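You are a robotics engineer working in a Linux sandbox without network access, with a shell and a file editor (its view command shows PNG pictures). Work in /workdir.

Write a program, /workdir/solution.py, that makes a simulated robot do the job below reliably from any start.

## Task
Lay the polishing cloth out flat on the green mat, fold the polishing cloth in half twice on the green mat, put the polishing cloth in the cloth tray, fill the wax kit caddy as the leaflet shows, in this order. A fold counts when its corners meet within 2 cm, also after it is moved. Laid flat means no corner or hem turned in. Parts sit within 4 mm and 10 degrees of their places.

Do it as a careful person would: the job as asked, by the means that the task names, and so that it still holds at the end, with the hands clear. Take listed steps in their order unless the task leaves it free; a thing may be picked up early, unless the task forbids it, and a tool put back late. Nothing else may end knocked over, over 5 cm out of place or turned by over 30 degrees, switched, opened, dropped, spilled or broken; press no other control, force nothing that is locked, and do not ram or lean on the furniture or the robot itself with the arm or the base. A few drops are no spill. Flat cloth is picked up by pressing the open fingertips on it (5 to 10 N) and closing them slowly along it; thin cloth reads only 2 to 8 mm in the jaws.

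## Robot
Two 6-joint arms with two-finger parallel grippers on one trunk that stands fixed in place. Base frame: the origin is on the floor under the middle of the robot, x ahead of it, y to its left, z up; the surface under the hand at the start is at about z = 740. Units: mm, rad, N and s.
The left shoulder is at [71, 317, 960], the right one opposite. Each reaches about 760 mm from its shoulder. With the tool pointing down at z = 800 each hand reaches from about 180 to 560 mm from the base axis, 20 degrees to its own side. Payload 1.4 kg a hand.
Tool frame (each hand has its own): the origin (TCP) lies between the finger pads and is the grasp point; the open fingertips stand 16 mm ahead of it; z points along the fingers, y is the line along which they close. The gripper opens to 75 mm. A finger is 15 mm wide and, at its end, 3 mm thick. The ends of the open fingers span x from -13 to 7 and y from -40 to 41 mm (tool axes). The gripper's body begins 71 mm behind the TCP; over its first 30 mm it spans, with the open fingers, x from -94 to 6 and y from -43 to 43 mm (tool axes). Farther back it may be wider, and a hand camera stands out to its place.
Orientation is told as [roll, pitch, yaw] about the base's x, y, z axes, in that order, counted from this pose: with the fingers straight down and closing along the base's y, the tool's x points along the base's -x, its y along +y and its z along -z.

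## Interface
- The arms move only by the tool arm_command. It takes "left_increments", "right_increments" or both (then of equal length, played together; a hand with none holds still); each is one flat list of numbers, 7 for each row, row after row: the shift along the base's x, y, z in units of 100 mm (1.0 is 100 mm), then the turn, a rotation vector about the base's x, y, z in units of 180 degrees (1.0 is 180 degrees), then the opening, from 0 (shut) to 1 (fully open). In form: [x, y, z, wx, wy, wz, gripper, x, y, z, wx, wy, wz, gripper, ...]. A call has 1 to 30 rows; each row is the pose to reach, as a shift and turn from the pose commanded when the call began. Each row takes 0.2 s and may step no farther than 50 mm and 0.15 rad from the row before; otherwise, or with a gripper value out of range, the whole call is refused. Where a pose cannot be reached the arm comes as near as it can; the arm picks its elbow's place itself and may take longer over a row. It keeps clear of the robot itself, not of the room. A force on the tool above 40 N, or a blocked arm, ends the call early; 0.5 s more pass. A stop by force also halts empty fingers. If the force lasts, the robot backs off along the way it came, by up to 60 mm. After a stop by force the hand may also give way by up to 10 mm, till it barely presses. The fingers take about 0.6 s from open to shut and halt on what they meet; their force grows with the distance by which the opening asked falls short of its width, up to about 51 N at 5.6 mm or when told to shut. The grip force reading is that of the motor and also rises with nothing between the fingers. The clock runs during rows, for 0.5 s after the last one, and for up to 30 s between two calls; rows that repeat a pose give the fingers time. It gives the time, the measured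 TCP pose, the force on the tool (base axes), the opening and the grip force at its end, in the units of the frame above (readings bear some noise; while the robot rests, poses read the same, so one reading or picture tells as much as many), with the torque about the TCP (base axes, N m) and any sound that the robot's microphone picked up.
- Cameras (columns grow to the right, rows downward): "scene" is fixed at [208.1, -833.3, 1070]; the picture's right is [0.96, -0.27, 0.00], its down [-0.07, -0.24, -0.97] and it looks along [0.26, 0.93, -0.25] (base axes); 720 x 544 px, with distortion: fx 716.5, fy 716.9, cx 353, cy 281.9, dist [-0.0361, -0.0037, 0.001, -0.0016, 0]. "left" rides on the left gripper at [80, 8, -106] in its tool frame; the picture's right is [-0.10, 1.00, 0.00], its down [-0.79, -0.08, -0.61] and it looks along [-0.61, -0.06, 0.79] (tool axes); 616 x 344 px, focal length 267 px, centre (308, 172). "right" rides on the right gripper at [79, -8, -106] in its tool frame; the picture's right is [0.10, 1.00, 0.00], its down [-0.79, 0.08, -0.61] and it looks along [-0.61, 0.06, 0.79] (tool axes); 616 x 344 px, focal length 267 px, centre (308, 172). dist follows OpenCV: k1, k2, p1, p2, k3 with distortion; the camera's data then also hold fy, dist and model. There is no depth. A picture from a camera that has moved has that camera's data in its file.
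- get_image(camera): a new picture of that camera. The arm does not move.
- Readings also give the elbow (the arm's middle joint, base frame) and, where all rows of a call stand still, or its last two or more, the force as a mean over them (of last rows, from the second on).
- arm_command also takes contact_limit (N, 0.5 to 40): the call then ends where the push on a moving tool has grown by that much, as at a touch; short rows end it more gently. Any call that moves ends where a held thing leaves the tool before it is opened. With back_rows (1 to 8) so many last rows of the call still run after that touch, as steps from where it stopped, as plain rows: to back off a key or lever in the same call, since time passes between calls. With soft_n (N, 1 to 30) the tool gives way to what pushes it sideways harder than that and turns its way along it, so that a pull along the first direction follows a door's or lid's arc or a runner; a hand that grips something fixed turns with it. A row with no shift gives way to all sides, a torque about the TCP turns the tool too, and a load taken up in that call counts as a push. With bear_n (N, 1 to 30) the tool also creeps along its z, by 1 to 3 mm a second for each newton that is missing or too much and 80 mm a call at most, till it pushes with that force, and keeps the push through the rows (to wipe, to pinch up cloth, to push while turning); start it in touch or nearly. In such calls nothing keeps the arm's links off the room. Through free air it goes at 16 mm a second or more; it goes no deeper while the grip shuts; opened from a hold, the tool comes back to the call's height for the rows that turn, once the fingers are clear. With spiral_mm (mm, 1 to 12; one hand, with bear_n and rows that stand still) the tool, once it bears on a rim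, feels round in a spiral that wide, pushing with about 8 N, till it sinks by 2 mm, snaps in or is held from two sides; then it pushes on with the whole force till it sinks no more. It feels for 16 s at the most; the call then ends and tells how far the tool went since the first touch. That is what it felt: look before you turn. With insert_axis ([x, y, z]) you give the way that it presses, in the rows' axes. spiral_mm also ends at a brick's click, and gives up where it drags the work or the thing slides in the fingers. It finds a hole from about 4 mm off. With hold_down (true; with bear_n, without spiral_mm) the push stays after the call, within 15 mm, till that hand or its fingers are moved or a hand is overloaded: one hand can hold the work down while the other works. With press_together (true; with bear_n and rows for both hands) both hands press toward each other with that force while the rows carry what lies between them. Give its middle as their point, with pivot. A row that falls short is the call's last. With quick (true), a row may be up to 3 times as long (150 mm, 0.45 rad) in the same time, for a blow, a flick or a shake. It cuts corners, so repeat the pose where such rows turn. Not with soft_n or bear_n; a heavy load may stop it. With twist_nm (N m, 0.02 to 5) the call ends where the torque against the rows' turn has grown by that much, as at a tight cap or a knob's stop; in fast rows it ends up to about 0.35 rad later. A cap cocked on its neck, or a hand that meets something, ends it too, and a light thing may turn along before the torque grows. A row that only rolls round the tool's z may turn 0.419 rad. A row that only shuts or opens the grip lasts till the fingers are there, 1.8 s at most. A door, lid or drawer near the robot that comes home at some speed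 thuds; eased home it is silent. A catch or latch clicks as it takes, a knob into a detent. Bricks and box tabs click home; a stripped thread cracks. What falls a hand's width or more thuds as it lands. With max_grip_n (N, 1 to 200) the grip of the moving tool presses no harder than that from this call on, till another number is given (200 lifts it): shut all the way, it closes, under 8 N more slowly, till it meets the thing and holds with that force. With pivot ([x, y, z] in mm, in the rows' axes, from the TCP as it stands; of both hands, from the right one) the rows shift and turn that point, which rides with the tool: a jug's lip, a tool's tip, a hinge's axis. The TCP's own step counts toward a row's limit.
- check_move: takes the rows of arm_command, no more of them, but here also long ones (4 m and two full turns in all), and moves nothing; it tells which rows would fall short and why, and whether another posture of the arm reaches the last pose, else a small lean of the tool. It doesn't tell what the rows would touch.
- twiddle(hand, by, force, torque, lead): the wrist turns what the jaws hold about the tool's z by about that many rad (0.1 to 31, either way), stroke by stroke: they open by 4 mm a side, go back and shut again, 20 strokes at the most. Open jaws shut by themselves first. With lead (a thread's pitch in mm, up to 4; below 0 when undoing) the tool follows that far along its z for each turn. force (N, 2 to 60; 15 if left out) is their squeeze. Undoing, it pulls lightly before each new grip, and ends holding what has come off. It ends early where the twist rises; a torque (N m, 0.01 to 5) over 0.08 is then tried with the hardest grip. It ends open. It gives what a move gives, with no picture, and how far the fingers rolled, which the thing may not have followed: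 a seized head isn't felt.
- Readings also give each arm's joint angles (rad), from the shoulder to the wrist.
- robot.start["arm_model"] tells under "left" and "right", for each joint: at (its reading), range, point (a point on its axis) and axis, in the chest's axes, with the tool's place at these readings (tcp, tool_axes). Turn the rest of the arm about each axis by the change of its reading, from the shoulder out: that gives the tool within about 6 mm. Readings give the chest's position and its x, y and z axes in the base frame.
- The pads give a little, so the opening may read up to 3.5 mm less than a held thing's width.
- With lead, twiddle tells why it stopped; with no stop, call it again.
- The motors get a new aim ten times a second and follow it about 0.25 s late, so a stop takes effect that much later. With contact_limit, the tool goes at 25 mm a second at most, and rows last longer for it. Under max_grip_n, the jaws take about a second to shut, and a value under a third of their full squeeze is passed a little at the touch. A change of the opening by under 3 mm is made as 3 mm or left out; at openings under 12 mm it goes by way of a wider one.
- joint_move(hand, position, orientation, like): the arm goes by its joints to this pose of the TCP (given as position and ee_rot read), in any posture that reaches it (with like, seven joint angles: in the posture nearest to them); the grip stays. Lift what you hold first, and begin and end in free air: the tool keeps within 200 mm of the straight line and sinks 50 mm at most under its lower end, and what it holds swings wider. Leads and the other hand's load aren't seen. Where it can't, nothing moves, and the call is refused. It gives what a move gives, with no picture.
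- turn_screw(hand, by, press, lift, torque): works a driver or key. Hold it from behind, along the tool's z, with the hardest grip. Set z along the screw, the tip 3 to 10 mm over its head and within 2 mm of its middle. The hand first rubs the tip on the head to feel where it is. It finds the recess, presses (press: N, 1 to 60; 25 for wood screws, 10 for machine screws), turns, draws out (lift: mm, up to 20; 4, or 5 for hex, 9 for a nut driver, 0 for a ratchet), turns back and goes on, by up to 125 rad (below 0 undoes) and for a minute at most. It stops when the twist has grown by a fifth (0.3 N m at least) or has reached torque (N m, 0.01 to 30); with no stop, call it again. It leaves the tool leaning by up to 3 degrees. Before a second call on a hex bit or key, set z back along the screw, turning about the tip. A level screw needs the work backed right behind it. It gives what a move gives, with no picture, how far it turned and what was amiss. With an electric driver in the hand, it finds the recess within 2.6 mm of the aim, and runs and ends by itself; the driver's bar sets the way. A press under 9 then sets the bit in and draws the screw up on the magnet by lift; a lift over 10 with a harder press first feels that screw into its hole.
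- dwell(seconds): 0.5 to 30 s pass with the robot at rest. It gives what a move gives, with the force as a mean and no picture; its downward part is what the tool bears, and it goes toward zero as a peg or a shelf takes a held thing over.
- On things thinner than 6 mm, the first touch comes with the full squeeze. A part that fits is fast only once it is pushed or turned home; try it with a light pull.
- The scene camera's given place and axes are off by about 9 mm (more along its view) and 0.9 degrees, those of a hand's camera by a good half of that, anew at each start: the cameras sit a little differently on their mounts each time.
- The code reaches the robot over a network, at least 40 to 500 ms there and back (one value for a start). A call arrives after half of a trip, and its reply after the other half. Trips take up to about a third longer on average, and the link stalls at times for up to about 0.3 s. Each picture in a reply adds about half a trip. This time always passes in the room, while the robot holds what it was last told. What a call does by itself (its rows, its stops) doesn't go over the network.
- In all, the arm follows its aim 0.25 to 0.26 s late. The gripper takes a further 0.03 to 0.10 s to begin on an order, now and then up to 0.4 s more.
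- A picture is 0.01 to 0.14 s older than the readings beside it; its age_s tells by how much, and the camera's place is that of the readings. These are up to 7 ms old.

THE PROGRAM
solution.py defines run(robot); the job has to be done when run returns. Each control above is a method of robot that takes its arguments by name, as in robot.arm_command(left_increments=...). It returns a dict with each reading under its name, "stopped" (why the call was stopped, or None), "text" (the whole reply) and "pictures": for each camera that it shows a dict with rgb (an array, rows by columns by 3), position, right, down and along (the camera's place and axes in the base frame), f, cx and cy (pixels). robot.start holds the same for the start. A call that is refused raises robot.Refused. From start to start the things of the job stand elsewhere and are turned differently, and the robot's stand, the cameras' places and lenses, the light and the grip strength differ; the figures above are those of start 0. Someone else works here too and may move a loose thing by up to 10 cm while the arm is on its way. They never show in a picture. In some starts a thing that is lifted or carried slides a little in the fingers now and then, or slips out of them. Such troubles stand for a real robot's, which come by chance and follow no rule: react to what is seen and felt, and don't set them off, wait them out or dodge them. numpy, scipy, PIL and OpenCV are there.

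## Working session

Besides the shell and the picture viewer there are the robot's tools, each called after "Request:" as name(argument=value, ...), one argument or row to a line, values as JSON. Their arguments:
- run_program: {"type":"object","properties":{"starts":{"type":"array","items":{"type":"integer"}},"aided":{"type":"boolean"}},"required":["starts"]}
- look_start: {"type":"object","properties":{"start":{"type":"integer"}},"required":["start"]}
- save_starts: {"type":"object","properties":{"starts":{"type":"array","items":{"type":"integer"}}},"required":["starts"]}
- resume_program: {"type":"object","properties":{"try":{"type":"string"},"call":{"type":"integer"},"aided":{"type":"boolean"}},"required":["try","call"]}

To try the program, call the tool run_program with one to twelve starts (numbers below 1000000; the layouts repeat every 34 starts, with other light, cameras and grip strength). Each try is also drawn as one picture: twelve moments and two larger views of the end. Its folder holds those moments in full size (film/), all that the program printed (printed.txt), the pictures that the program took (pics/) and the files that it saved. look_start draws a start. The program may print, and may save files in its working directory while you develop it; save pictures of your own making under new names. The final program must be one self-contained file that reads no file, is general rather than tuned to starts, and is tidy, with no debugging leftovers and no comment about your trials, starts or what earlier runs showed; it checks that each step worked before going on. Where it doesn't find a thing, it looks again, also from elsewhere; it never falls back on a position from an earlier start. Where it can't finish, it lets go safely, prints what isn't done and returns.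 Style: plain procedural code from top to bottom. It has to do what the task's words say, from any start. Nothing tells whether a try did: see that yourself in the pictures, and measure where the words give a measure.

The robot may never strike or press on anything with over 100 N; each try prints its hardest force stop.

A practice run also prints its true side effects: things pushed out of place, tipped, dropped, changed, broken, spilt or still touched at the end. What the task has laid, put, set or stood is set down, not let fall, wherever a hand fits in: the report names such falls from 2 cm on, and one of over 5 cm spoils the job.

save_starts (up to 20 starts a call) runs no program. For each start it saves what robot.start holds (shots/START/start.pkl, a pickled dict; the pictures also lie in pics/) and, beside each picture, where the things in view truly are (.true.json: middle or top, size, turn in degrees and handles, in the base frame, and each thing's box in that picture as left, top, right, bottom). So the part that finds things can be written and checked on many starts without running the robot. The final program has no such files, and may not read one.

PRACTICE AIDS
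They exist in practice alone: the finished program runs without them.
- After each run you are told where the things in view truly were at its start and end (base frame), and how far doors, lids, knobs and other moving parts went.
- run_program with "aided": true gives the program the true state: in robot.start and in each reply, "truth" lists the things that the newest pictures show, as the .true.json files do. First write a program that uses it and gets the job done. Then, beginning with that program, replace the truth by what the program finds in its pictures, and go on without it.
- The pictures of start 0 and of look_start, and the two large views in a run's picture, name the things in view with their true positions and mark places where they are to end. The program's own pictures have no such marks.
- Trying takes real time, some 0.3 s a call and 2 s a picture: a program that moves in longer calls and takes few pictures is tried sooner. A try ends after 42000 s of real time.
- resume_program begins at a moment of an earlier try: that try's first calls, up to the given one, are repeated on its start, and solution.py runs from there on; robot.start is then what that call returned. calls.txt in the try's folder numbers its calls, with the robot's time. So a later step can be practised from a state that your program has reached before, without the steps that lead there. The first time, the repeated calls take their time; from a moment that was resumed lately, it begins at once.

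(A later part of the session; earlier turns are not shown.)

```bash
cd /workdir; cat src/p6_fold.py; cat dev/e20.py; cat dev/e18.py; cat src/x_dev.py | cut -c1-220
```

```text
# ---------------------------------------------------------------- folding and stowing the cloth

def frame_of(outline, near=None):
    """The middle of a nearly oblong outline, and its axis that lies nearest to a way or to the mat's x."""
    corners = fit_rectangle(outline)
    sides = unit(np.roll(corners, -1, 0) - corners)
    return corners.mean(0), sides[np.argmax(sides @ (mat_way(0) if near is None else near))]


def border(outline, point, way):
    """Where a ray from a point inside leaves the outline."""
    along, aside = (outline - point) @ way, np.abs((outline - point) @ across(way))
    return point + way * np.mean(along[np.argsort(aside + 1000 * (along < 0))[:10]])


def edge_shift(hand, point, inward, aside=np.arange(-44, 45, 4)):
    """How far inward from a point the hand's own camera sees the cloth begin."""
    view, steps = look(hand), np.arange(-30, 30, 0.5)
    view["tag"] = "edge"  #DEV
    points = at_height(point + steps[:, None] * inward + aside[:, None, None] * across(inward), MAT_Z + 1)
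    colours, seen = sample(view["soft"], np.clip(project(view, points), -9, 9999)), sees(view, points)
    rows, first = np.arange(len(points)), np.argmax(seen & (colours[..., 0] > 1.3 * colours[..., 1]), 1)
    shifts = steps[first[(first > 5) & seen[rows, first - 5]]]
    log("EDGE", hand, shifts)  #DEV
    return np.median(shifts) if len(shifts) > 2 else 0.0


def press_at_edge(hand, plan, edge, inward, bite):
    """Press with the fingertips that far inside an edge, guided by the hand's camera. Gives the plan as corrected, or None."""
    corner = plan["axes"].T @ (at_height(plan["point"], MAT_Z + 2.5) - plan["place"])
    plan = shifted(plan, edge + bite * inward - plan["point"])
    miss = 0.0
    if not state["push"][hand].any():
        if not hover(hand, plan):
            return None
        miss = -edge_shift(hand, edge, inward)
    for share in (1.0, 0.8, 0.7):
        plan = shifted(plan, -share * miss * inward)
        if not press({hand: plan}, PINCH_PUSH, 99):
            return None
        place, axes = tool_pose(hand)
        miss = ((place + axes @ corner)[:2] - edge) @ inward - edge_shift(hand, edge, inward) - bite
        log("BITE", hand, miss + bite, "aside", ((place + axes @ corner)[:2] - edge) @ across(inward))  #DEV
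        if abs(miss) < 1 + bite / 4:
            break
    return plan


def shifted(plan, shift):
    return dict(plan, place=plan["place"] + at_height(shift, 0), point=plan["point"] + shift)


def crosswise_pair(hem, crease, drag):
    """Pinches at both ends of a folded strip's short middle line, after one hand has dragged it by the hem; or None.

    That hand pinches as upright as it can, and then leans outward to make room for the other.
    """
    inward, pairs = unit(crease - hem), []
    closing = bearing(inward) + np.pi / 2
    for outer in HANDS:
        firsts = sorted(pinch_options(outer, hem + 4 * inward, closing, np.zeros(1), opening=WIDE_RIDGE), key=lambda plan: -abs(plan["axes"][:2, 2] @ inward - state["lean"]))
        firsts = {round(plan["yaw"], 3): plan for plan in firsts}
        dragged = [dict(plan, first=firsts[round(plan["yaw"], 3)], cost=plan["cost"] + abs(firsts[round(plan["yaw"], 3)]["tilt"]))
                   for plan in pinch_options(outer, hem + (state["deeper"] - drag) * inward, closing, np.zeros(1), opening=20.0) if round(plan["yaw"], 3) in firsts]
        pair = dragged and best_pair({outer: dragged, OTHER[outer]: pinch_options(OTHER[outer], crease - (drag + 12) * inward, closing, leeway(7.5), opening=70.0, alone=True)}, 200)
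        if pair:
            pairs.append(dict(pair, outer=outer))
    return min(pairs, key=lambda pair: pair["cost"], default=None)


def forward(way):
    """A way or its opposite, whichever leads away from the robot."""
    return way * np.sign(way[0])


def strip_place():
    """The middle of the once folded cloth, and the way across it, at which both hands can best work on it."""
    best = (np.inf, None, None)
    for degrees, sign, x in itertools.product((52, 128, 40, 140, 64, 116, 26, 154), (-1, 1), (0, 20, -20, 40)):
        way = mat_way(sign * degrees * DEG)
        room = MAT_HALF + 3 - np.abs(way) * SHORT / 4 - np.abs(across(way)) * LONG / 2
        for y in np.linspace(-room[1], room[1], 1 + int(room[1] // 16)):
            middle, cost = from_local("mat", (x, y)), max(abs(x) - room[0], 0) / 30
            laying = {hand: pinch_options(hand, middle + (SHORT / 4 - 15) * way + side * (LONG / 2 - 16) * across(forward(way)), bearing(way), leeway(15))
                      for hand, side in zip(HANDS, (1, -1)) if cost + 1 < best[0]}
            if not (laying and all(laying.values())):
                continue
            shifts = [within_reach({hand: at_height(plans[0]["point"] - behind * way, MAT_Z + height) for hand, plans in laying.items()},
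                                   {hand: plans[0]["axes"] for hand, plans in laying.items()}, way, most)
                      for behind, height, most in ((235, 170, 60), (120, 90, 20), (65, 46, 20))]
            if None in shifts:
                continue
            cost += 0.4 * sum(plans[0]["cost"] for plans in laying.values()) + np.abs(shifts).sum() / 60
            pair = cost + 0.8 < best[0] and crosswise_pair(middle - SHORT / 4 * way, middle + SHORT / 4 * way, state["drag"])
            if pair and cost + pair["cost"] < best[0]:
                best = (cost + pair["cost"], middle, way)
    if best[1] is None:
        raise GiveUp("there is no place to fold the cloth")
    log("ACT strip", best[0])  #DEV
    return best[1:]


def topple(way):
    """Open the hands and stroke their ridges over, so that the crease lies flat."""
    hands = list(state["holding"])
    rows = {hand: motor_angles(hand, goal_pose(hand)[0] + at_height(np.outer([4, 8, 12, 22, 32], way), [0, 1, 2, 4, 7]), goal_pose(hand)[1]) for hand in hands}
    if min(min(slack(q).min(), clearance(hand, q, 30.0, ("arm",)).min()) for hand, q in rows.items()) > 0:
        play(rows, {hand: np.array([8.0, 16, 24]) for hand in hands})


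def fold_lengthwise(outline, place, way):
    """Pinch both ends of the long middle line, so that the halves hang side by side, and lay them down at a place."""
    middle, ahead = frame_of(outline)
    turning, options, ends = wrapped(bearing(forward(way)) - bearing(ahead)), {}, {}
    for hand, sign in zip(HANDS, (1, -1)):
        inside = middle + sign * (LONG / 2 - 28) * across(ahead)
        point = (border(outline, inside, ahead) + border(outline, inside, -ahead)) / 2
        point = border(outline, point, sign * across(ahead)) - sign * 16 * across(ahead)
        ends[hand] = place + (SHORT / 4 - 20) * way + sign * (LONG / 2 - 14) * across(forward(way))
        options[hand] = pinch_options(hand, point, bearing(ahead), leeway(15), [(ends[hand], turning)], 46.0)
    pair = best_pair(options)
    if pair is None:
        return False
    axes = {hand: tool_turn(plan["yaw"] + turning) for hand, plan in pair["plans"].items()}
    log("ACT fold", pair["cost"], to_local("mat", place), bearing(way) / DEG)  #DEV
    held = pinch(pair["plans"], within=2.2) and lift_and_lay(laying_stops(ends, axes, way, SHORT / 2 - 22, 115, ((67, 30), (9, 26), (0, 5))), axes)
    if held:
        topple(way)
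    let_go(opening=24.0)
    return held


def second_lay(plans, inward, span, holder):
    """Where and which way the hands can best lay down the twice folded cloth: their last places and axes, and the way."""
    best = (np.inf,)
    for degrees, x, y in itertools.product(np.arange(-165, 181, 15), (0, -35, 35, -70, 70), (0, -35, 35, -70, 70, 105)):
        way = mat_way(degrees * DEG)
        end = from_local("mat", (x, y)) + 85 * way
        line = across(way) * np.sign(across(way) @ inward)
        turning = wrapped(bearing(line) - bearing(inward))
        corners = end + np.array([[20, 75], [20, -75], [-160, 75], [-160, -75], [-230, 60], [-230, -60]]) @ [way, line]
        cost = 0.3 * abs(turning) + 0.5 * wrapped((degrees + 90) * DEG) ** 2 + length((x, y)) / 300
        if np.any(np.abs(to_local("mat", corners)) > MAT_HALF - np.array([3, 3, 3, 3, -10, -10])[:, None]) or cost > best[0]:
            continue
        ends = {holder: end + span / 2 * line, OTHER[holder]: end - span / 2 * line}
        axes, q = {hand: tool_turn(plan["yaw"] + turning, plan["tilt"]) for hand, plan in plans.items()}, {}
        for hand in HANDS:
            points = at_height(ends[hand] - np.outer([-5, 120, 245], way), MAT_Z + TIP_AHEAD + np.array([5, 89, 175]))
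            options, costs = tilted_postures(hand, points, leaning(hand, points, axes[hand]))
            q[hand], cost = options[np.arange(3), np.argmin(costs, 1)], cost + costs.min(1) @ (1, 0.3, 0.3)
        cost += np.nan_to_num(np.maximum(22 - arms_gap("left", q["left"], q["right"]), 0)) @ (1, 0.5, 0.5) / 50
        if cost < best[0]:
            best = (cost, ends, axes, way)
    if len(best) == 1:
        raise GiveUp("there is no place to lay down the folded cloth")
    log("ACT lay2", best[0], to_local("mat", sum(best[1].values()) / 2), bearing(best[3]) / DEG)  #DEV
    return best[1:]


def strip_frame(outline, way):
    """The middles of a folded strip's hems and of its crease, and the way from those to this."""
    middle, inward = frame_of(outline, way)
    middle = (border(outline, middle - 40 * inward, across(inward)) + border(outline, middle - 40 * inward, -across(inward))) / 2
    return border(outline, middle, -inward), border(outline, middle, inward), inward


def smooth_corners(outline, way):
    """Stroke outward over both ends of the strip's hems, which presses kinks out of the corners."""
    hem, _, inward = strip_frame(outline, way)
    outward = {hand: sign * across(forward(inward)) for hand, sign in zip(HANDS, (1, -1))}
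    ends = {hand: border(outline, hem + 25 * inward, out) for hand, out in outward.items()}
    return brush({hand: border(outline, ends[hand] - 26 * out, -inward) + 8 * inward for hand, out in outward.items()}, {hand: 34 * out for hand, out in outward.items()})


def close_round(hand, plan, height):
    """Lower the open jaws round a standing ridge, clear of the flat cloth beside it, and shut them."""
    state["holding"][hand] = plan
    slide(hand, plan["place"] + height * UP, plan["axes"], 12)
    settle([hand])
    look(hand)["tag"] = "around"  #DEV
    return pick_up({hand: plan}, 2.0, 0.0)


def ridge_end(hand, edge, inward):
    """The top of the arch that a standing ridge makes in an edge of the cloth, as a hand sees it from outside."""
    edge = edge + edge_shift(hand, edge, inward, np.r_[-75:-44:5, 45:76:5]) * inward
    view = look(hand)
    view["tag"] = "arch"  #DEV
    aside, heights = np.arange(-20, 20.1, 0.5), np.arange(3, 70, 0.5)
    points = at_height(edge + np.tile(aside[:, None, None], (1, len(heights), 1)) * across(inward), MAT_Z + heights)
    red, green, _ = np.moveaxis(sample(view["soft"], np.clip(project(view, points), -9, 9999)), -1, 0)
    cloth = (red > 1.25 * green) & (red > 35)
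    arch = np.where(cloth.any(1), np.argmax(cloth, 1), 0)
    top = np.nonzero(arch >= arch.max() - 8)[0]
    log("ACT arch", aside[top].mean(), heights[arch.max()])  #DEV
    return at_height(edge + aside[top].mean() * across(inward), MAT_Z + heights[arch.max()])


def fold_crosswise(outline, way):
    """Raise a ridge along the strip's short middle line, hang the strip by both its ends, and lay it down sideways.

    A pinch takes one layer only, so the upper hem is pushed back first; it then rides on the lower one's ridge.
    """
    hem, crease, inward = strip_frame(outline, way)
    pair = crosswise_pair(hem, crease, state["drag"])
    if pair is None:
        return False
    plans, outer, holder = pair["plans"], pair["outer"], OTHER[pair["outer"]]
    log("ACT fold2", outer, pair["cost"], [(hand[0], int(plan["change"] / DEG), int(plan["yaw"] / DEG), int(plan["tilt"] / DEG), "camera in %.1f lean in %.1f" % (plan["axes"][:2, 0] @ inward, -plan["axes"][:2, 2] @ inward)) for hand, plan in [*pair["plans"].items(), ("first", plans[outer]["first"])]])  #DEV
    park(holder)
    plan = press_at_edge(outer, plans[outer]["first"], hem, inward, 15.0)
    if not plan:
        return False
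    hem = plan["point"] - 15 * inward
    slide_pressing({outer: state["back"] * inward}, BRUSH_PUSH)
    ease_off()
    plan = press_at_edge(outer, plan, hem, inward, state["bite"])
    if not (plan and pick_up({outer: plan}, 4.0)):
        return False
    cloth_truth("hem")  #DEV
    plan = shifted(dict(plans[outer], opening=state["narrow"]), plan["point"] + (state["deeper"] - state["bite"]) * inward - plans[outer]["point"])
    play({}, {outer: np.array([10.0, 20, plan["opening"]])})
    slide(outer, goal_pose(outer)[0] + 24 * UP, step=12)
    slide(outer, plan["place"] + 28 * UP - 12 * at_height(plan["axes"][:2, 2], 0), plan["axes"], 14)
    if not close_round(outer, plan, state["regrip height"]):
        return False
    cloth_truth("again")  #DEV
    carry({outer: [plan["place"] + at_height(-state["drag"] * inward, state["rise"])]}, 5)
    cloth_truth("dragged")  #DEV
    look(outer)["tag"] = "dragged"  #DEV
    crease = plan["point"] + (SHORT / 2 - state["deeper"] - state["drag"]) * inward
    plan = shifted(dict(plans[holder], opening=50.0), crease - 12 * inward - plans[holder]["point"])
    if not hover(holder, plan):
        return False
    apex = ridge_end(holder, crease, -inward)
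    if not close_round(holder, shifted(plan, apex[:2] - crease), max(apex[2] - MAT_Z - 14, 6)):
        return False
    cloth_truth("rim")  #DEV
    span = length((goal_pose("left")[0] - goal_pose("right")[0])[:2]) + state["stretch"]
    log("ACT span", span)  #DEV
    ends, axes, way = second_lay(plans, inward, span, holder)
    state["fold way"], state["hem side"] = way, ends[outer] - ends[holder]
    held = lift_and_lay(laying_stops(ends, axes, way, LONG / 2 - 22, 90, state["finish"]), axes)
    state["ridge"] = sum(goal_pose(hand)[0] + TIP_AHEAD * goal_pose(hand)[1][:, 2] for hand in HANDS)[:2] / 2
    let_go(opening=state["release"])
    return held


def draw_even(hand="right"):
    """Take the packet by its standing crease, lean that forward and draw it a little, so that all layers reach equally far."""
    way = state["fold way"]
    park(OTHER[hand])
    best = (np.inf,)
    for plan in pinch_options(hand, state["ridge"], bearing(way), leeway(0), (), 44.0):
        for degrees in (50, 45, 40, 35, 30, 20):
            axes = spun(degrees * DEG * np.cross(UP, at_height(way, 0))) @ plan["axes"]
            end = at_height(state["ridge"] + 28 * way, MAT_Z + 11) - TIP_AHEAD * axes[:, 2]
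            q = motor_angles(hand, end - np.outer([0, 55], axes[:, 2]), axes)
            if slack(q).min() > 0.01 and clearance(hand, q, 30.0, ("arm",)).min() > 1:
                best = min(best, (plan["cost"] - 3 * degrees * DEG, plan, end, axes), key=lambda option: option[0])
                break
    _, plan, end, axes = best
    log("ACT even", plan["tilt"] / DEG, axes[:, 2])
    if not (hover(hand, plan) and close_round(hand, plan, state["stow height"])):
        return False
    cloth_truth("taken")  #DEV
    slide(hand, end, axes, 4)
    look(hand)["tag"] = "drawn"  #DEV
    cloth_truth("drawn")  #DEV
    play({}, {hand: np.array([8.0, 16, 22])})
    look(hand)["tag"] = "opened"  #DEV
    slide(hand, end - 55 * axes[:, 2] + 4 * UP, axes, 12)
    look(hand)["tag"] = "clear"  #DEV
    cloth_truth("clear")  #DEV
    state["leaning"] = dict(plan, place=end, axes=axes)
    return True


def smooth_top(outline, way, toward):
    """Stroke the packet's top layer toward its free corner."""
    middle, ahead = frame_of(outline, way)
    out = unit(-ahead + across(ahead) * np.sign(across(ahead) @ toward))
    corner = outline[np.argmax(outline @ out)]
    for hand in sorted(HANDS, key=lambda hand: length(corner - SHOULDER[hand][:2])):
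        plans = pinch_options(hand, corner - 50 * out, 0.0, leeway(90)[::2], opening=0.0)
        if plans and press({hand: plans[0]}, 4.0):
            slide_pressing({hand: state["smooth"] * out}, 4.0)
            ease_off()
            return True
    return False


def towed(start, way, centre):
    """Points for a hand that tows the folded cloth from a start to lie round a centre, and the bearing of the cloth at each."""
    end = centre + 75 * unit(centre - start)
    for _ in range(4):
        share = np.linspace(0, 1, 41)[1:, None]
        points = (1 - share) ** 2 * start + 2 * share * (1 - share) * (start + 45 * way) + share ** 2 * end
        tail, ways = start - 120 * way, []
        for point in points:
            ways.append(unit(point - tail))
            tail = point - 120 * ways[-1]
        end = centre + 82 * ways[-1]
    return points, bearing(np.array(ways))


def stow(hand="right"):
    """Take the folded cloth by its last crease and tow it over the rim into the tray, so that its layers stay together."""
    centre, ahead, plan = state["fixtures"]["tray"][0][:2], state["fold way"], state["leaning"]
    slide(hand, plan["place"] + 3 * UP, plan["axes"], 10, grip=30.0)
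    settle([hand])
    look(hand)["tag"] = "around"  #DEV
    if not pick_up({hand: plan}, 4.0, 0.0):
        return False
    cloth_truth("taken")  #DEV
    points, bearings = towed(plan["place"][:2], ahead, centre)
    turning = wrapped(bearings[-1] - bearing(ahead))
    run = np.r_[0, np.cumsum(length(np.diff(points, axis=0)))]
    rises = np.minimum(np.minimum(20 + 1.3 * run, state["stow lift"]), 9 + 1.1 * (run[-1] - run))
    points = at_height(points, MAT_Z + TIP_AHEAD + rises)
    axes = {hand: turn(2, turning) @ plan["axes"]}
    carry({hand: points[:22]}, 14, {hand: turn(2, wrapped(bearings[21] - bearing(ahead))) @ plan["axes"]}, ("tray",))
    cloth_truth("lifted")  #DEV
    look(hand)["tag"] = "lifted"  #DEV
    held = carry({hand: points[22:]}, 14, axes, ("tray",)) and holds()
    cloth_truth("held")  #DEV
    look(hand)["tag"] = "held"  #DEV
    let_go(opening=22.0, ignore=("tray",))
    return held
def attempt(name, step, *arguments):
    try:
        done = step(*arguments)
    except GiveUp as e:
        log("TROUBLE", e)
        done = False
    let_go()
    log("DONE", name, done)
    return done


def params(k):
    state.update({"topple": 0, "back": 13, "bite": 6.0, "lean": -0.05, "drag": 16.0, "rise": 24.0, "stretch": 2.0, "release": 20.0, "stow height": 10.0, "stow lift": 80, "smooth": 20.0,
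                  "deeper": 27.0, "narrow": 34.0, "regrip height": 7.0, "finish": ((75, 32), (48, 12), (0, 9))})


STARTS = []


def spread():
    t = state.get("truths") and state["truths"][-1][2]
    c = np.array(t["own_corners"]) if t else np.zeros((4, 3))
    log("TRUTH spread", length(c[:, None] - c).max())
    return length(c[:, None] - c).max()


def run(robot):
    resume(robot)
    try:
        params(0)
        way = mat_way(-140 * DEG)
        attempt("fold2", fold_crosswise, state["outline"], way)
        outline, tips = survey_cloth()
        if spread() < 40 and draw_even():
            if spread() < 28:
                attempt("stow", stow)
                cloth_truth("end")
                spread()
    except Exception as e:
        import traceback
        log("GIVEUP", traceback.format_exc())
    finally:
        dump()


STARTS = [0, 12, 2, 4, 5, 8, 9, 11, 13, 17, 19, 26]


def params(k):
    state.update({"pace": (2, 1)[k // 2 % 2], "finish": (((0, 42), (4, 26), (26, 3)), ((0, 57), (10, 39), (45, 4)))[k % 2], "spread": 12, "topple": k // 6,
                  "back": (0, 11, 0)[k % 3],
                  "stages": (((4, 0, 5.0), (4, 0, 8.0), (25, 40, 9.0)), ((4, 0, 7.0), (4, 0, 10.0), (25, 40, 10.0)), ((25, 45, 7.0), (25, 45, 10.0), (8, 60, 10.0)))[k % 3],
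                  "scoops": (((8, 0, 8.0, 0), (12, 0, 8.0, 0)), ((30, 24, 5.0, 0), (8, 0, 8.0, 0)))[k % 4 == 3], "stow lift": 85})


def attempt(name, step, *arguments):
    try:
        done = step(*arguments)
    except GiveUp as e:
        log("TROUBLE", e)
        done = False
    let_go()
    log("DONE", name, done)
    return done


def late(seconds):
    return time.time() - state["t0"] > seconds


def run(robot):
    wake(robot)
    try:
        calibrate()
        true_room()
        state["floor"] = 870
        params(STARTS.index(layout()))
        log("layout", layout(), "PARAMS", [state[key] for key in ("pace", "finish", "spread", "topple", "back", "stages", "scoops", "stow lift")])
        for n in range(4):
            state["detail"] = 0
            if attempt("chain", open_up, *survey_cloth()) or late(1500):
                break
        outline, tips = survey_cloth()
        for n in range(2):
            if lies_flat(outline) or area_of(outline) < 0.6 * LONG * SHORT or late(3000):
                break
            log("DEPTH", depth_of(outline))
            attempt("p", pull_taut, outline)
            outline, tips = survey_cloth()
        log("FLAT" if lies_flat(outline) else "NOT FLAT")
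        if area_of(outline) > 0.8 * LONG * SHORT and not late(3300):
            place, way = strip_place()
            attempt("fold1", fold_lengthwise, outline, place, way)
            outline, tips = survey_cloth()
            lies_flat(outline)
            if area_of(outline) > 0.65 * LONG * SHORT:
                return
            attempt("fold2", fold_crosswise, outline, way)
            outline, tips = survey_cloth()
            lies_flat(outline)
            if area_of(outline) > 0.36 * LONG * SHORT or "fold way" not in state or late(4300):
                return
            attempt("stow", stow, outline)
            spot = at_height(from_local("mat", (0, -355)), MAT_Z)
            look_from("right", spot + 130 * np.array([[1, 1, 0], [1, -1, 0], [-1, 1, 0], [-1, -1, 0]]), spot + (-30, 0, 300), FULL_OPENING)["tag"] = "tray"
            cloth_truth("end", ("right", "scene"))
    except Exception as e:
        import traceback
        log("GIVEUP", traceback.format_exc())
    finally:
        dump()
def dump(name="views"):
    keep = [{k: v for k, v in view.items() if k not in ("soft", "shares", "rgb", "free")} for view in state["pictures"]]
    pickle.dump({"views": keep, **{k: v for k, v in state.items() if k not in ("robot", "pictures", "reading")}, "reading": {k: v for k, v in state["reading"].items() if k != "pictures"}}, open(name + ".pkl", "wb"))


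def truth(name, cam="scene"):
    r = state["robot"].get_image(camera=cam)
    for t in r.get("truth", []):
        if t["name"] == name:
            return t


def layout():
    if "layout" in state:
        return state["layout"]
    things = {t["name"]: t for t in state["robot"].start["truth"]}
    return min(LAYOUTS, key=lambda s: sum(length(np.array(things[k]["centre"][:2]) - v) for k, v in LAYOUTS[s].items() if k in things))


def from_true(xy):
    return from_local("mat", np.asarray(xy, float)[..., :2] - LAYOUTS[layout()]["cloth tray"] - (0, 355))


def true_room():
    x, y, yaw = errors_of("mat")
    state["parts"] = {}
    for name in KIT:
        note_part(name, at_height(from_true(LAYOUTS[layout()][name]), 744 if "brush" in name else 740))
    state["fixtures"]["tray"] = (at_height(from_local("mat", (0, -355)), 754), turn(2, yaw), np.array([128, 113, 14.0]))
    state["fixtures"]["leaflet"] = (np.array([x + 228 + 65 + 40, y - 30, 872 - 20]), turn(1, 0.46), np.array([45, 260, 150.0]))


def cloth_truth(tag="", cams=("scene", "right", "left")):
    t = None
    for cam in cams:
        t = t or truth("polishing cloth", cam)
    if t is None:
        return None
    c = np.array(t["own_corners"])
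    log("TRUTH", tag, np.c_[c[:, :2] - LAYOUTS[layout()]["cloth tray"] - (0, 355), c[:, 2] - 743].astype(int).tolist(), "open", t["lies_open"], "top", t["top_z"] - 743, "sides", length(c - np.roll(c, -1, 0)).round(), "di
    state.setdefault("truths", []).append((len(state["pictures"]), tag, t))
    return t




def watched():
    things = {t["name"]: t for t in state.get("truth", [])}
    if "wax kit caddy" in things:
        state["true caddy"] = things["wax kit caddy"]
    if BRUSH in things and "true caddy" in state:
        c, b = state["true caddy"], things[BRUSH]
        local = (np.array(b["centre"][:2]) - c["centre"][:2]) @ turn(2, c["yaw"] * DEG)[:2, :2]
        local = min((local, -local), key=lambda v: length(v - (88, 30))) - (88, 30)
        if length(local) < 40:
            return "BRUSH", local.round(1).tolist(), b["foot_top_z"], "tilt", b["tilt"]
    return ""
```

```bash
cd /workdir/dev; cat fake.py; cat t8.py; cat load.py; cat mk.sh; cat build.py; nproc; free -g | head -2
```

```text
# a kinematic stand-in for the robot: checks rows and lets plans be tried without the simulator
from load import *
class Refused(Exception): pass
class Fake:
    Refused=Refused
    def __init__(s,start):
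        s.start=start; s.t=0; s.pose={h:chain(h,state['aim'][h])[2:] for h in HANDS}; s.w={h:75. for h in HANDS}; s.calls=0
    def reading(s):
        r={'stopped':None,'text':'','time_s':s.t}
        for h in HANDS:
            q=solve_chain(h,*s.pose[h]); sg=1 if h=='left' else -1
            assert not np.isnan(q).any()
            q=q-FRICTION_LAG*state['sense'][h]-yielding(h,state['goal'][h],state['push'][h])
            r[h+'_joint angles']=[-sg*q[0],q[1],0,q[2],q[3],sg*q[4]+np.pi/2,sg*q[5]]; r[h+'_grip_width']=max(s.w[h],float(os.environ.get('W',5))); r[h+'_force']=[0,0,0]
        return r
    def arm_command(s,**k):
        for h in HANDS:
            if h+'_increments' in k:
                rows=np.reshape(k[h+'_increments'],(-1,7)); assert len(rows)<=30
                p0,R0=s.pose[h]; p,R=p0,R0
                for r in rows:
                    p2=p0+r[:3]*100; R2=spun(r[3:6]*np.pi)@R0
                    if length(p2-p)>50 or length(turn_between(R,R2))>0.15: raise Refused('step')
                    p,R=p2,R2
                s.pose[h]=(p,R); s.w[h]=rows[-1,6]*75; n=len(rows)
        s.t+=0.2*n+0.8; s.calls+=1
        return s.reading()
    def dwell(s,seconds): return s.reading()
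    def get_image(s,camera): return {'pictures':{},'truth':[]}
def fake_world(lay,base='006_start3'):
    V=load(base)
    start=pickle.load(open(f'/workdir/shots/{lay}/start.pkl','rb'))
    start['truth']=[{'name':k,'centre':v} for k,v in LAYOUTS[lay].items() if k!='caddy yaw']
    state['holding']={}; state['load']={}; state['hints']={}; state['pictures']=[]; state['push']={h:np.zeros(3) for h in HANDS}; state['layout']=lay
    errors_of('mat')[:]=[*(np.array(LAYOUTS[lay]['cloth tray'])+(0,355)),0]
    for h,sg in (('left',1),('right',-1)):
        state['goal'][h]=state['aim'][h]=np.array([sg*0.75,-0.15,1.65,1.35,0,0]); state['sense'][h]=np.zeros(6)
    state['robot']=Fake(start); state['reading']=state['robot'].reading(); state['parts']={}; state['fixtures']={}
    true_room(); state['floor']=870
    def look(hand):
        v={"hand":hand,"rgb":V[0]['rgb'],"q":read_angles(hand),"sense":read_sense(hand),"opening":jaw_width(hand),"other":read_angles(OTHER[hand]),"f":V[0]['f'],"centre":V[0]['centre'],'number':0}
        place_view(v); state['pictures'].append(v); return v
    S.look=look; S.register_on_mat=lambda *a:True
# dry run of the cloth steps with an ideal cloth
from fake import *
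import multiprocessing as mp, traceback
def poly(c):
    c=np.array(list(c)+[c[0]],float)
    if cv2.contourArea(c.astype(np.float32),True)<0: c=c[::-1]
    return np.vstack([np.linspace(a,b,int(length(b-a)/2),endpoint=False) for a,b in zip(c,c[1:])])
def oblong(c,u,w,l): return poly([c+a*u*w/2+b*across(u)*l/2 for a,b in ((1,1),(1,-1),(-1,-1),(-1,1))])
cloth={}
def setup(lay,seed=0):
    fake_world(lay); params(int(os.environ['K']) if 'K' in os.environ else STARTS.index(lay) if lay in STARTS else 0); S.cloth_truth=lambda *a:None; lines=[]; S.log=lambda *w: lines.append(w)
    rng=np.random.default_rng(seed)
    S.cloth_outline=lambda v,*a: cloth['o']; S.edge_shift=lambda *a:0.0
    S.hem_trace=lambda v,o,tip,side: 1.0+(tip['xy'][1]<cloth['o'].mean(0)[1])*float(os.environ.get('RIGHT',0))
    orig=S.__dict__.setdefault('_lift',S.lift_and_lay); ostops=S.__dict__.setdefault('_stops',S.laying_stops)
    def stops(ends,axes,way,hang,drag,*a,**k):
        cloth.update(way=way,hang=hang); return ostops(ends,axes,way,hang,drag,*a,**k)
    def lift(st,axes):
        r=orig(st,axes); way,hang=cloth['way'],cloth['hang']; n=across(way); m=np.mean([goal_pose(h)[0][:2] for h in axes],0); d=rng.normal(0,NOISE,2)
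        if hang==425: cloth['o']=poly([m+30*way,m-280*way+70*n,m-435*way+d,m-300*way-70*n])
        elif hang==225: cloth['o']=poly([m+234*n,m-230*way+42*n+d,m-195*way+d,m-230*way-42*n+d,m-234*n])
        elif hang==215: cloth['o']=poly([m+234*n,m-214*way+94*n+d,m-140*way+d,m-214*way-94*n+d,m-234*n])
        elif hang==128: cloth['o']=oblong(m-55*way,way,150,358)
        elif hang==155: cloth['o']=oblong(m-70*way,way,180,150)
        else: cloth['o']=oblong(m-125*way,way,270,358)
        return r
    S.laying_stops=stops; S.lift_and_lay=lift
    return lines
NOISE=float(os.environ.get('NOISE',0))
def fmt(lines):
    out=''
    for w in lines:
        if w[0].startswith(('ACT f','ACT l','ACT b','ACT s')): out+='\n    '+str([np.round(x,1).tolist() if isinstance(x,(float,np.ndarray)) else np.round(x).tolist() if isinstance(x,list) and not isinstance(x[0],tuple) else '' if isinstance(x,dict) else x for x in w])
        elif w[0]=='PINCHED' and os.environ.get('P'): out+=' P'+str([(h[0],c,y,t) for h,_,c,y,t in w[1]])
        elif w[0]=='LAY': out+=' LAY'
        elif w[0]=='SURVEY' and w[3]>1: out+=' V%d'%w[3]
        elif w[0]=='shifts' and np.any(w[1]): out+=' sh'+str(np.array(w[1]).astype(int).tolist())
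        elif w[0]=='GAP' and w[1]<15: out+=' GAP%d'%w[1]
        elif w[0]=='BEYOND' and not out.endswith('BEYOND'): out+=' BEYOND'
    return out.replace("'",'').replace(', ',',')
def one(lay):
    lines=setup(lay,int(os.environ.get('SEED',0))+lay); m=errors_of('mat')[:2]; t=time.time(); res=[]
    only=os.environ.get('ONLY','open,far,pull,again,fold1,fold2,stow').split(',')
    def attempt(name,f):
        if name not in only: return
        try: r=f()
        except GiveUp as e: r='FAIL %s'%e
        except Exception: r=traceback.format_exc()
        try: let_go()
        except GiveUp as e: r='FAIL2 %s'%e; state['holding'].clear()
        if r!=True: res.append((name,r))
        survey_cloth()
    cloth['o']=poly(from_local('mat',[[-90,0],[0,90],[80,10],[10,-100]]))
    attempt('open',lambda:open_up(*survey_cloth()))
    u=mat_way(0); c=from_local('mat',(np.clip(nearest_hem()+160,-20,28),0))
    attempt('far',lambda:pull_taut(oblong(c-20*u,u,258,358)) or m[0]>400)
    attempt('pull',lambda:pull_taut(oblong(c+45*u,u,208,358)))
    cloth['o']=oblong(c+20*u,u,258,358)
    if 'fold1' in only:
        t0=time.time()
        try: place,way=strip_place()
        except GiveUp: return '%d %s NO PLACE'%(lay,m)
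        res.append('plan %.0fs'%(time.time()-t0))
    attempt('fold1',lambda:fold_lengthwise(oblong(c,u,298,356),place,way))
    attempt('fold2',lambda:fold_crosswise(cloth['o'],way))
    attempt('stow',lambda:stow(cloth['o']))
    return '%d %s %s sim %.0f cpu %.0f %s'%(lay,m,res,state['robot'].t,time.time()-t,fmt(lines))
if __name__=='__main__':
    with mp.Pool(2) as P:
        for r in P.imap(one,[int(a) for a in sys.argv[1:]]): print(r,flush=True)
import sys,os,pickle,glob,time; sys.path.insert(0,'/workdir'); os.chdir('/tmp')
import solution as S
from solution import *
np.set_printoptions(precision=1,suppress=True,linewidth=200)
def load(path):
    d=pickle.load(open(path if path.startswith('/') else '/workdir/runs/'+path+'/views.pkl','rb'))
    state.clear(); state.update(d); state['pictures']=d['views']; state['t0']=time.time()
    state.setdefault('load',{}); state.setdefault('seated',[]); state.setdefault('hints',{})
    if any('rgb' not in v for v in d['views']):
        files=sorted(glob.glob('/workdir/runs/'+path+'/pics/*_[lr]*.png'),key=lambda f:int(os.path.basename(f).split('_')[0])); table={}
        for f in files:
            im=cv2.imread(f)[:,:,::-1]; table[int(im.sum())]=im
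        for v in d['views']:
            if 'rgb' not in v: v['rgb']=np.ascontiguousarray(table.get(v['sum'],np.zeros((344,616,3),np.uint8)))
    for v in d['views']: v['soft']=cv2.GaussianBlur(v['rgb'].astype(np.float32),(0,0),0.8)+4
    for v in d['views']:
        if 'free' not in v:
            v['free']=free_pixels(v['hand'],v['opening'])
            if 'other' in v:
                px=table_grid((0,0),v['free'].shape[::-1],1)
                v['free'][behind_arm(v['place'],v['place']+rays(v,px),OTHER[v['hand']],v['other'])]=0
    return d['views']
def show(ims,cols,name='m',scale=1):
    ims=[np.ascontiguousarray(i if i.ndim==3 else np.dstack([i]*3)).astype(np.uint8) for i in ims]
    H=max(i.shape[0] for i in ims); W=max(i.shape[1] for i in ims)
    ims=[np.pad(i,((0,H-i.shape[0]),(0,W-i.shape[1]),(0,0))) for i in ims]
    ims+=[ims[0]*0]*(-len(ims)%cols)
    im=np.vstack([np.hstack(ims[k:k+cols]) for k in range(0,len(ims),cols)])
    if scale!=1: im=cv2.resize(im,None,fx=scale,fy=scale,interpolation=cv2.INTER_AREA if scale<1 else cv2.INTER_CUBIC)
    cv2.imwrite(f'/workdir/view/{name}.png',im[:,:,::-1])
def label(im,text):
    im=np.ascontiguousarray(im.astype(np.uint8)); cv2.putText(im,str(text),(3,14),0,0.5,(0,0,0),3); cv2.putText(im,str(text),(3,14),0,0.5,(255,255,0),1); return im
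def ortho(vs,cell=1.0,half=(230,280),z=MAT_Z+2):
    vs=vs if isinstance(vs,list) else [vs]
    m=errors_of('mat')
    x,y=np.meshgrid(np.arange(half[0],-half[0],-cell),np.arange(half[1],-half[1],-cell),indexing='ij')
    P=at_height(np.stack([x+m[0],y+m[1]],-1),z)
    im=np.zeros(x.shape+(3,),np.uint8)
    for v in vs[::-1]:
        ok=sees(v,P); im[ok]=sample(v['rgb'],np.clip(project(v,P),-9,9999))[ok]
    def pix(xy): 
        xy=np.asarray(xy)[...,:2]; return np.stack([(half[1]-(xy[...,1]-m[1]))/cell,(half[0]-(xy[...,0]-m[0]))/cell],-1).round().astype(np.int32)
    return im,pix
def tp(p): return tuple(int(a) for a in p)
def mat_offset(run):
    import json,re
    s=int(run.split('start')[1].split('/')[0])%34
    T={0:(440,100),1:(490,-200),2:(340,150),3:(440,150),4:(390,-100),5:(390,100),6:(340,0),7:(440,150),8:(490,-100),9:(440,0),10:(440,50),11:(390,100),12:(440,-150),13:(390,150),14:(490,-100),15:(340,100),16:(340,100),17:(440,0),18:(390,0),19:(440,100),20:(490,-100),21:(490,-100),22:(440,250),23:(390,0),24:(440,150),25:(440,150),26:(440,-50),27:(490,0),28:(440,-150),29:(490,-100),30:(490,-100),31:(390,0),32:(390,-100),33:(390,-100)}
    c=np.array(T[s],float)
    return lambda xy: from_local('mat',np.asarray(xy,float)[...,:2]-c)
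#!/bin/bash
cd /workdir; python3 dev/build.py solution.py src/p[1-8]*.py src/x_layouts.py src/x_dev.py "$@"; python3 -m py_compile solution.py
import sys,re
# usage: build.py out part1 part2 ... [--final]
args=[a for a in sys.argv[1:] if not a.startswith('--')]
text=''.join(open(f).read() for f in args[1:])
if '--final' in sys.argv:
    text=''.join(l for l in text.splitlines(True) if not l.rstrip().endswith('#DEV'))
    text=re.sub(r'\n{4,}','\n\n\n',text)
open(args[0],'w').write(text)
2
               total        used        free      shared  buff/cache   available
Mem:               3           0           3           0           0           3
```

```bash
cd /workdir; ls runs | tail -30; ls runs/036_start71 2>/dev/null; head -c 1500 runs/036_start71/calls.txt
```

```text
032_start56
032_start60
032_start61
032_start63
033_start0
034_start6
035_start68
035_start69
035_start71
035_start74
035_start76
035_start79
035_start87
035_start90
035_start94
035_start95
035_start96
035_start97
036_start104
036_start107
036_start109
036_start112
036_start116
036_start122
036_start68
036_start71
036_start79
036_start87
036_start96
036_start97
calls.txt
film
film.png
log.txt
pics
printed.txt
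solution.py
views.pkl
1 0.4 s get_image
2 1.2 s get_image
3 5.5 s arm_command
4 10.2 s arm_command
5 10.7 s get_image
6 13.3 s arm_command
7 13.8 s get_image
8 19.0 s arm_command
9 19.5 s get_image
10 22.6 s arm_command
11 23.1 s get_image
12 27.8 s arm_command
13 28.3 s get_image
14 30.3 s arm_command
15 30.8 s get_image
16 33.3 s arm_command
17 33.8 s get_image
18 36.2 s arm_command
19 36.8 s get_image
20 41.9 s arm_command
21 42.4 s get_image
22 46.3 s arm_command
23 50.8 s arm_command
24 51.3 s get_image
25 54.5 s arm_command
26 55.0 s get_image
27 58.6 s arm_command
28 59.1 s get_image
29 67.2 s arm_command
30 67.8 s get_image
31 69.7 s arm_command
32 71.5 s arm_command
33 72.8 s arm_command
34 75.6 s arm_command
35 77.5 s arm_command
36 78.1 s get_image
37 81.4 s arm_command
38 82.0 s get_image
39 84.6 s arm_command
40 89.4 s arm_command
41 91.3 s arm_command
42 91.8 s get_image
43 95.5 s arm_command
44 97.7 s arm_command
45 98.4 s get_image
46 102.1 s arm_command
47 102.6 s get_image
48 104.5 s arm_command
49 106.2 s arm_command
50 107.4 s arm_command
51 108.6 s arm_command
52 111.7 s arm_command
53 113.5 s arm_command
54 114.0 s get_image
55 118.8 s arm_command
56 119.3 s get_image
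57 123.8 s arm_command
58 124.3 s get_image
59 129.0 s arm_command
60 129.6 s get_image
61 132.2 s arm_command
62 137.0 s arm_command
63 138.8 s arm_command
64 139.4 s get_image
65 141.6 s arm_command
66 142.8 s arm_command
67 144.1 s arm_command
68 145.4 s arm_command
69 146.0 s get_image
70 149.3 s arm_command
```

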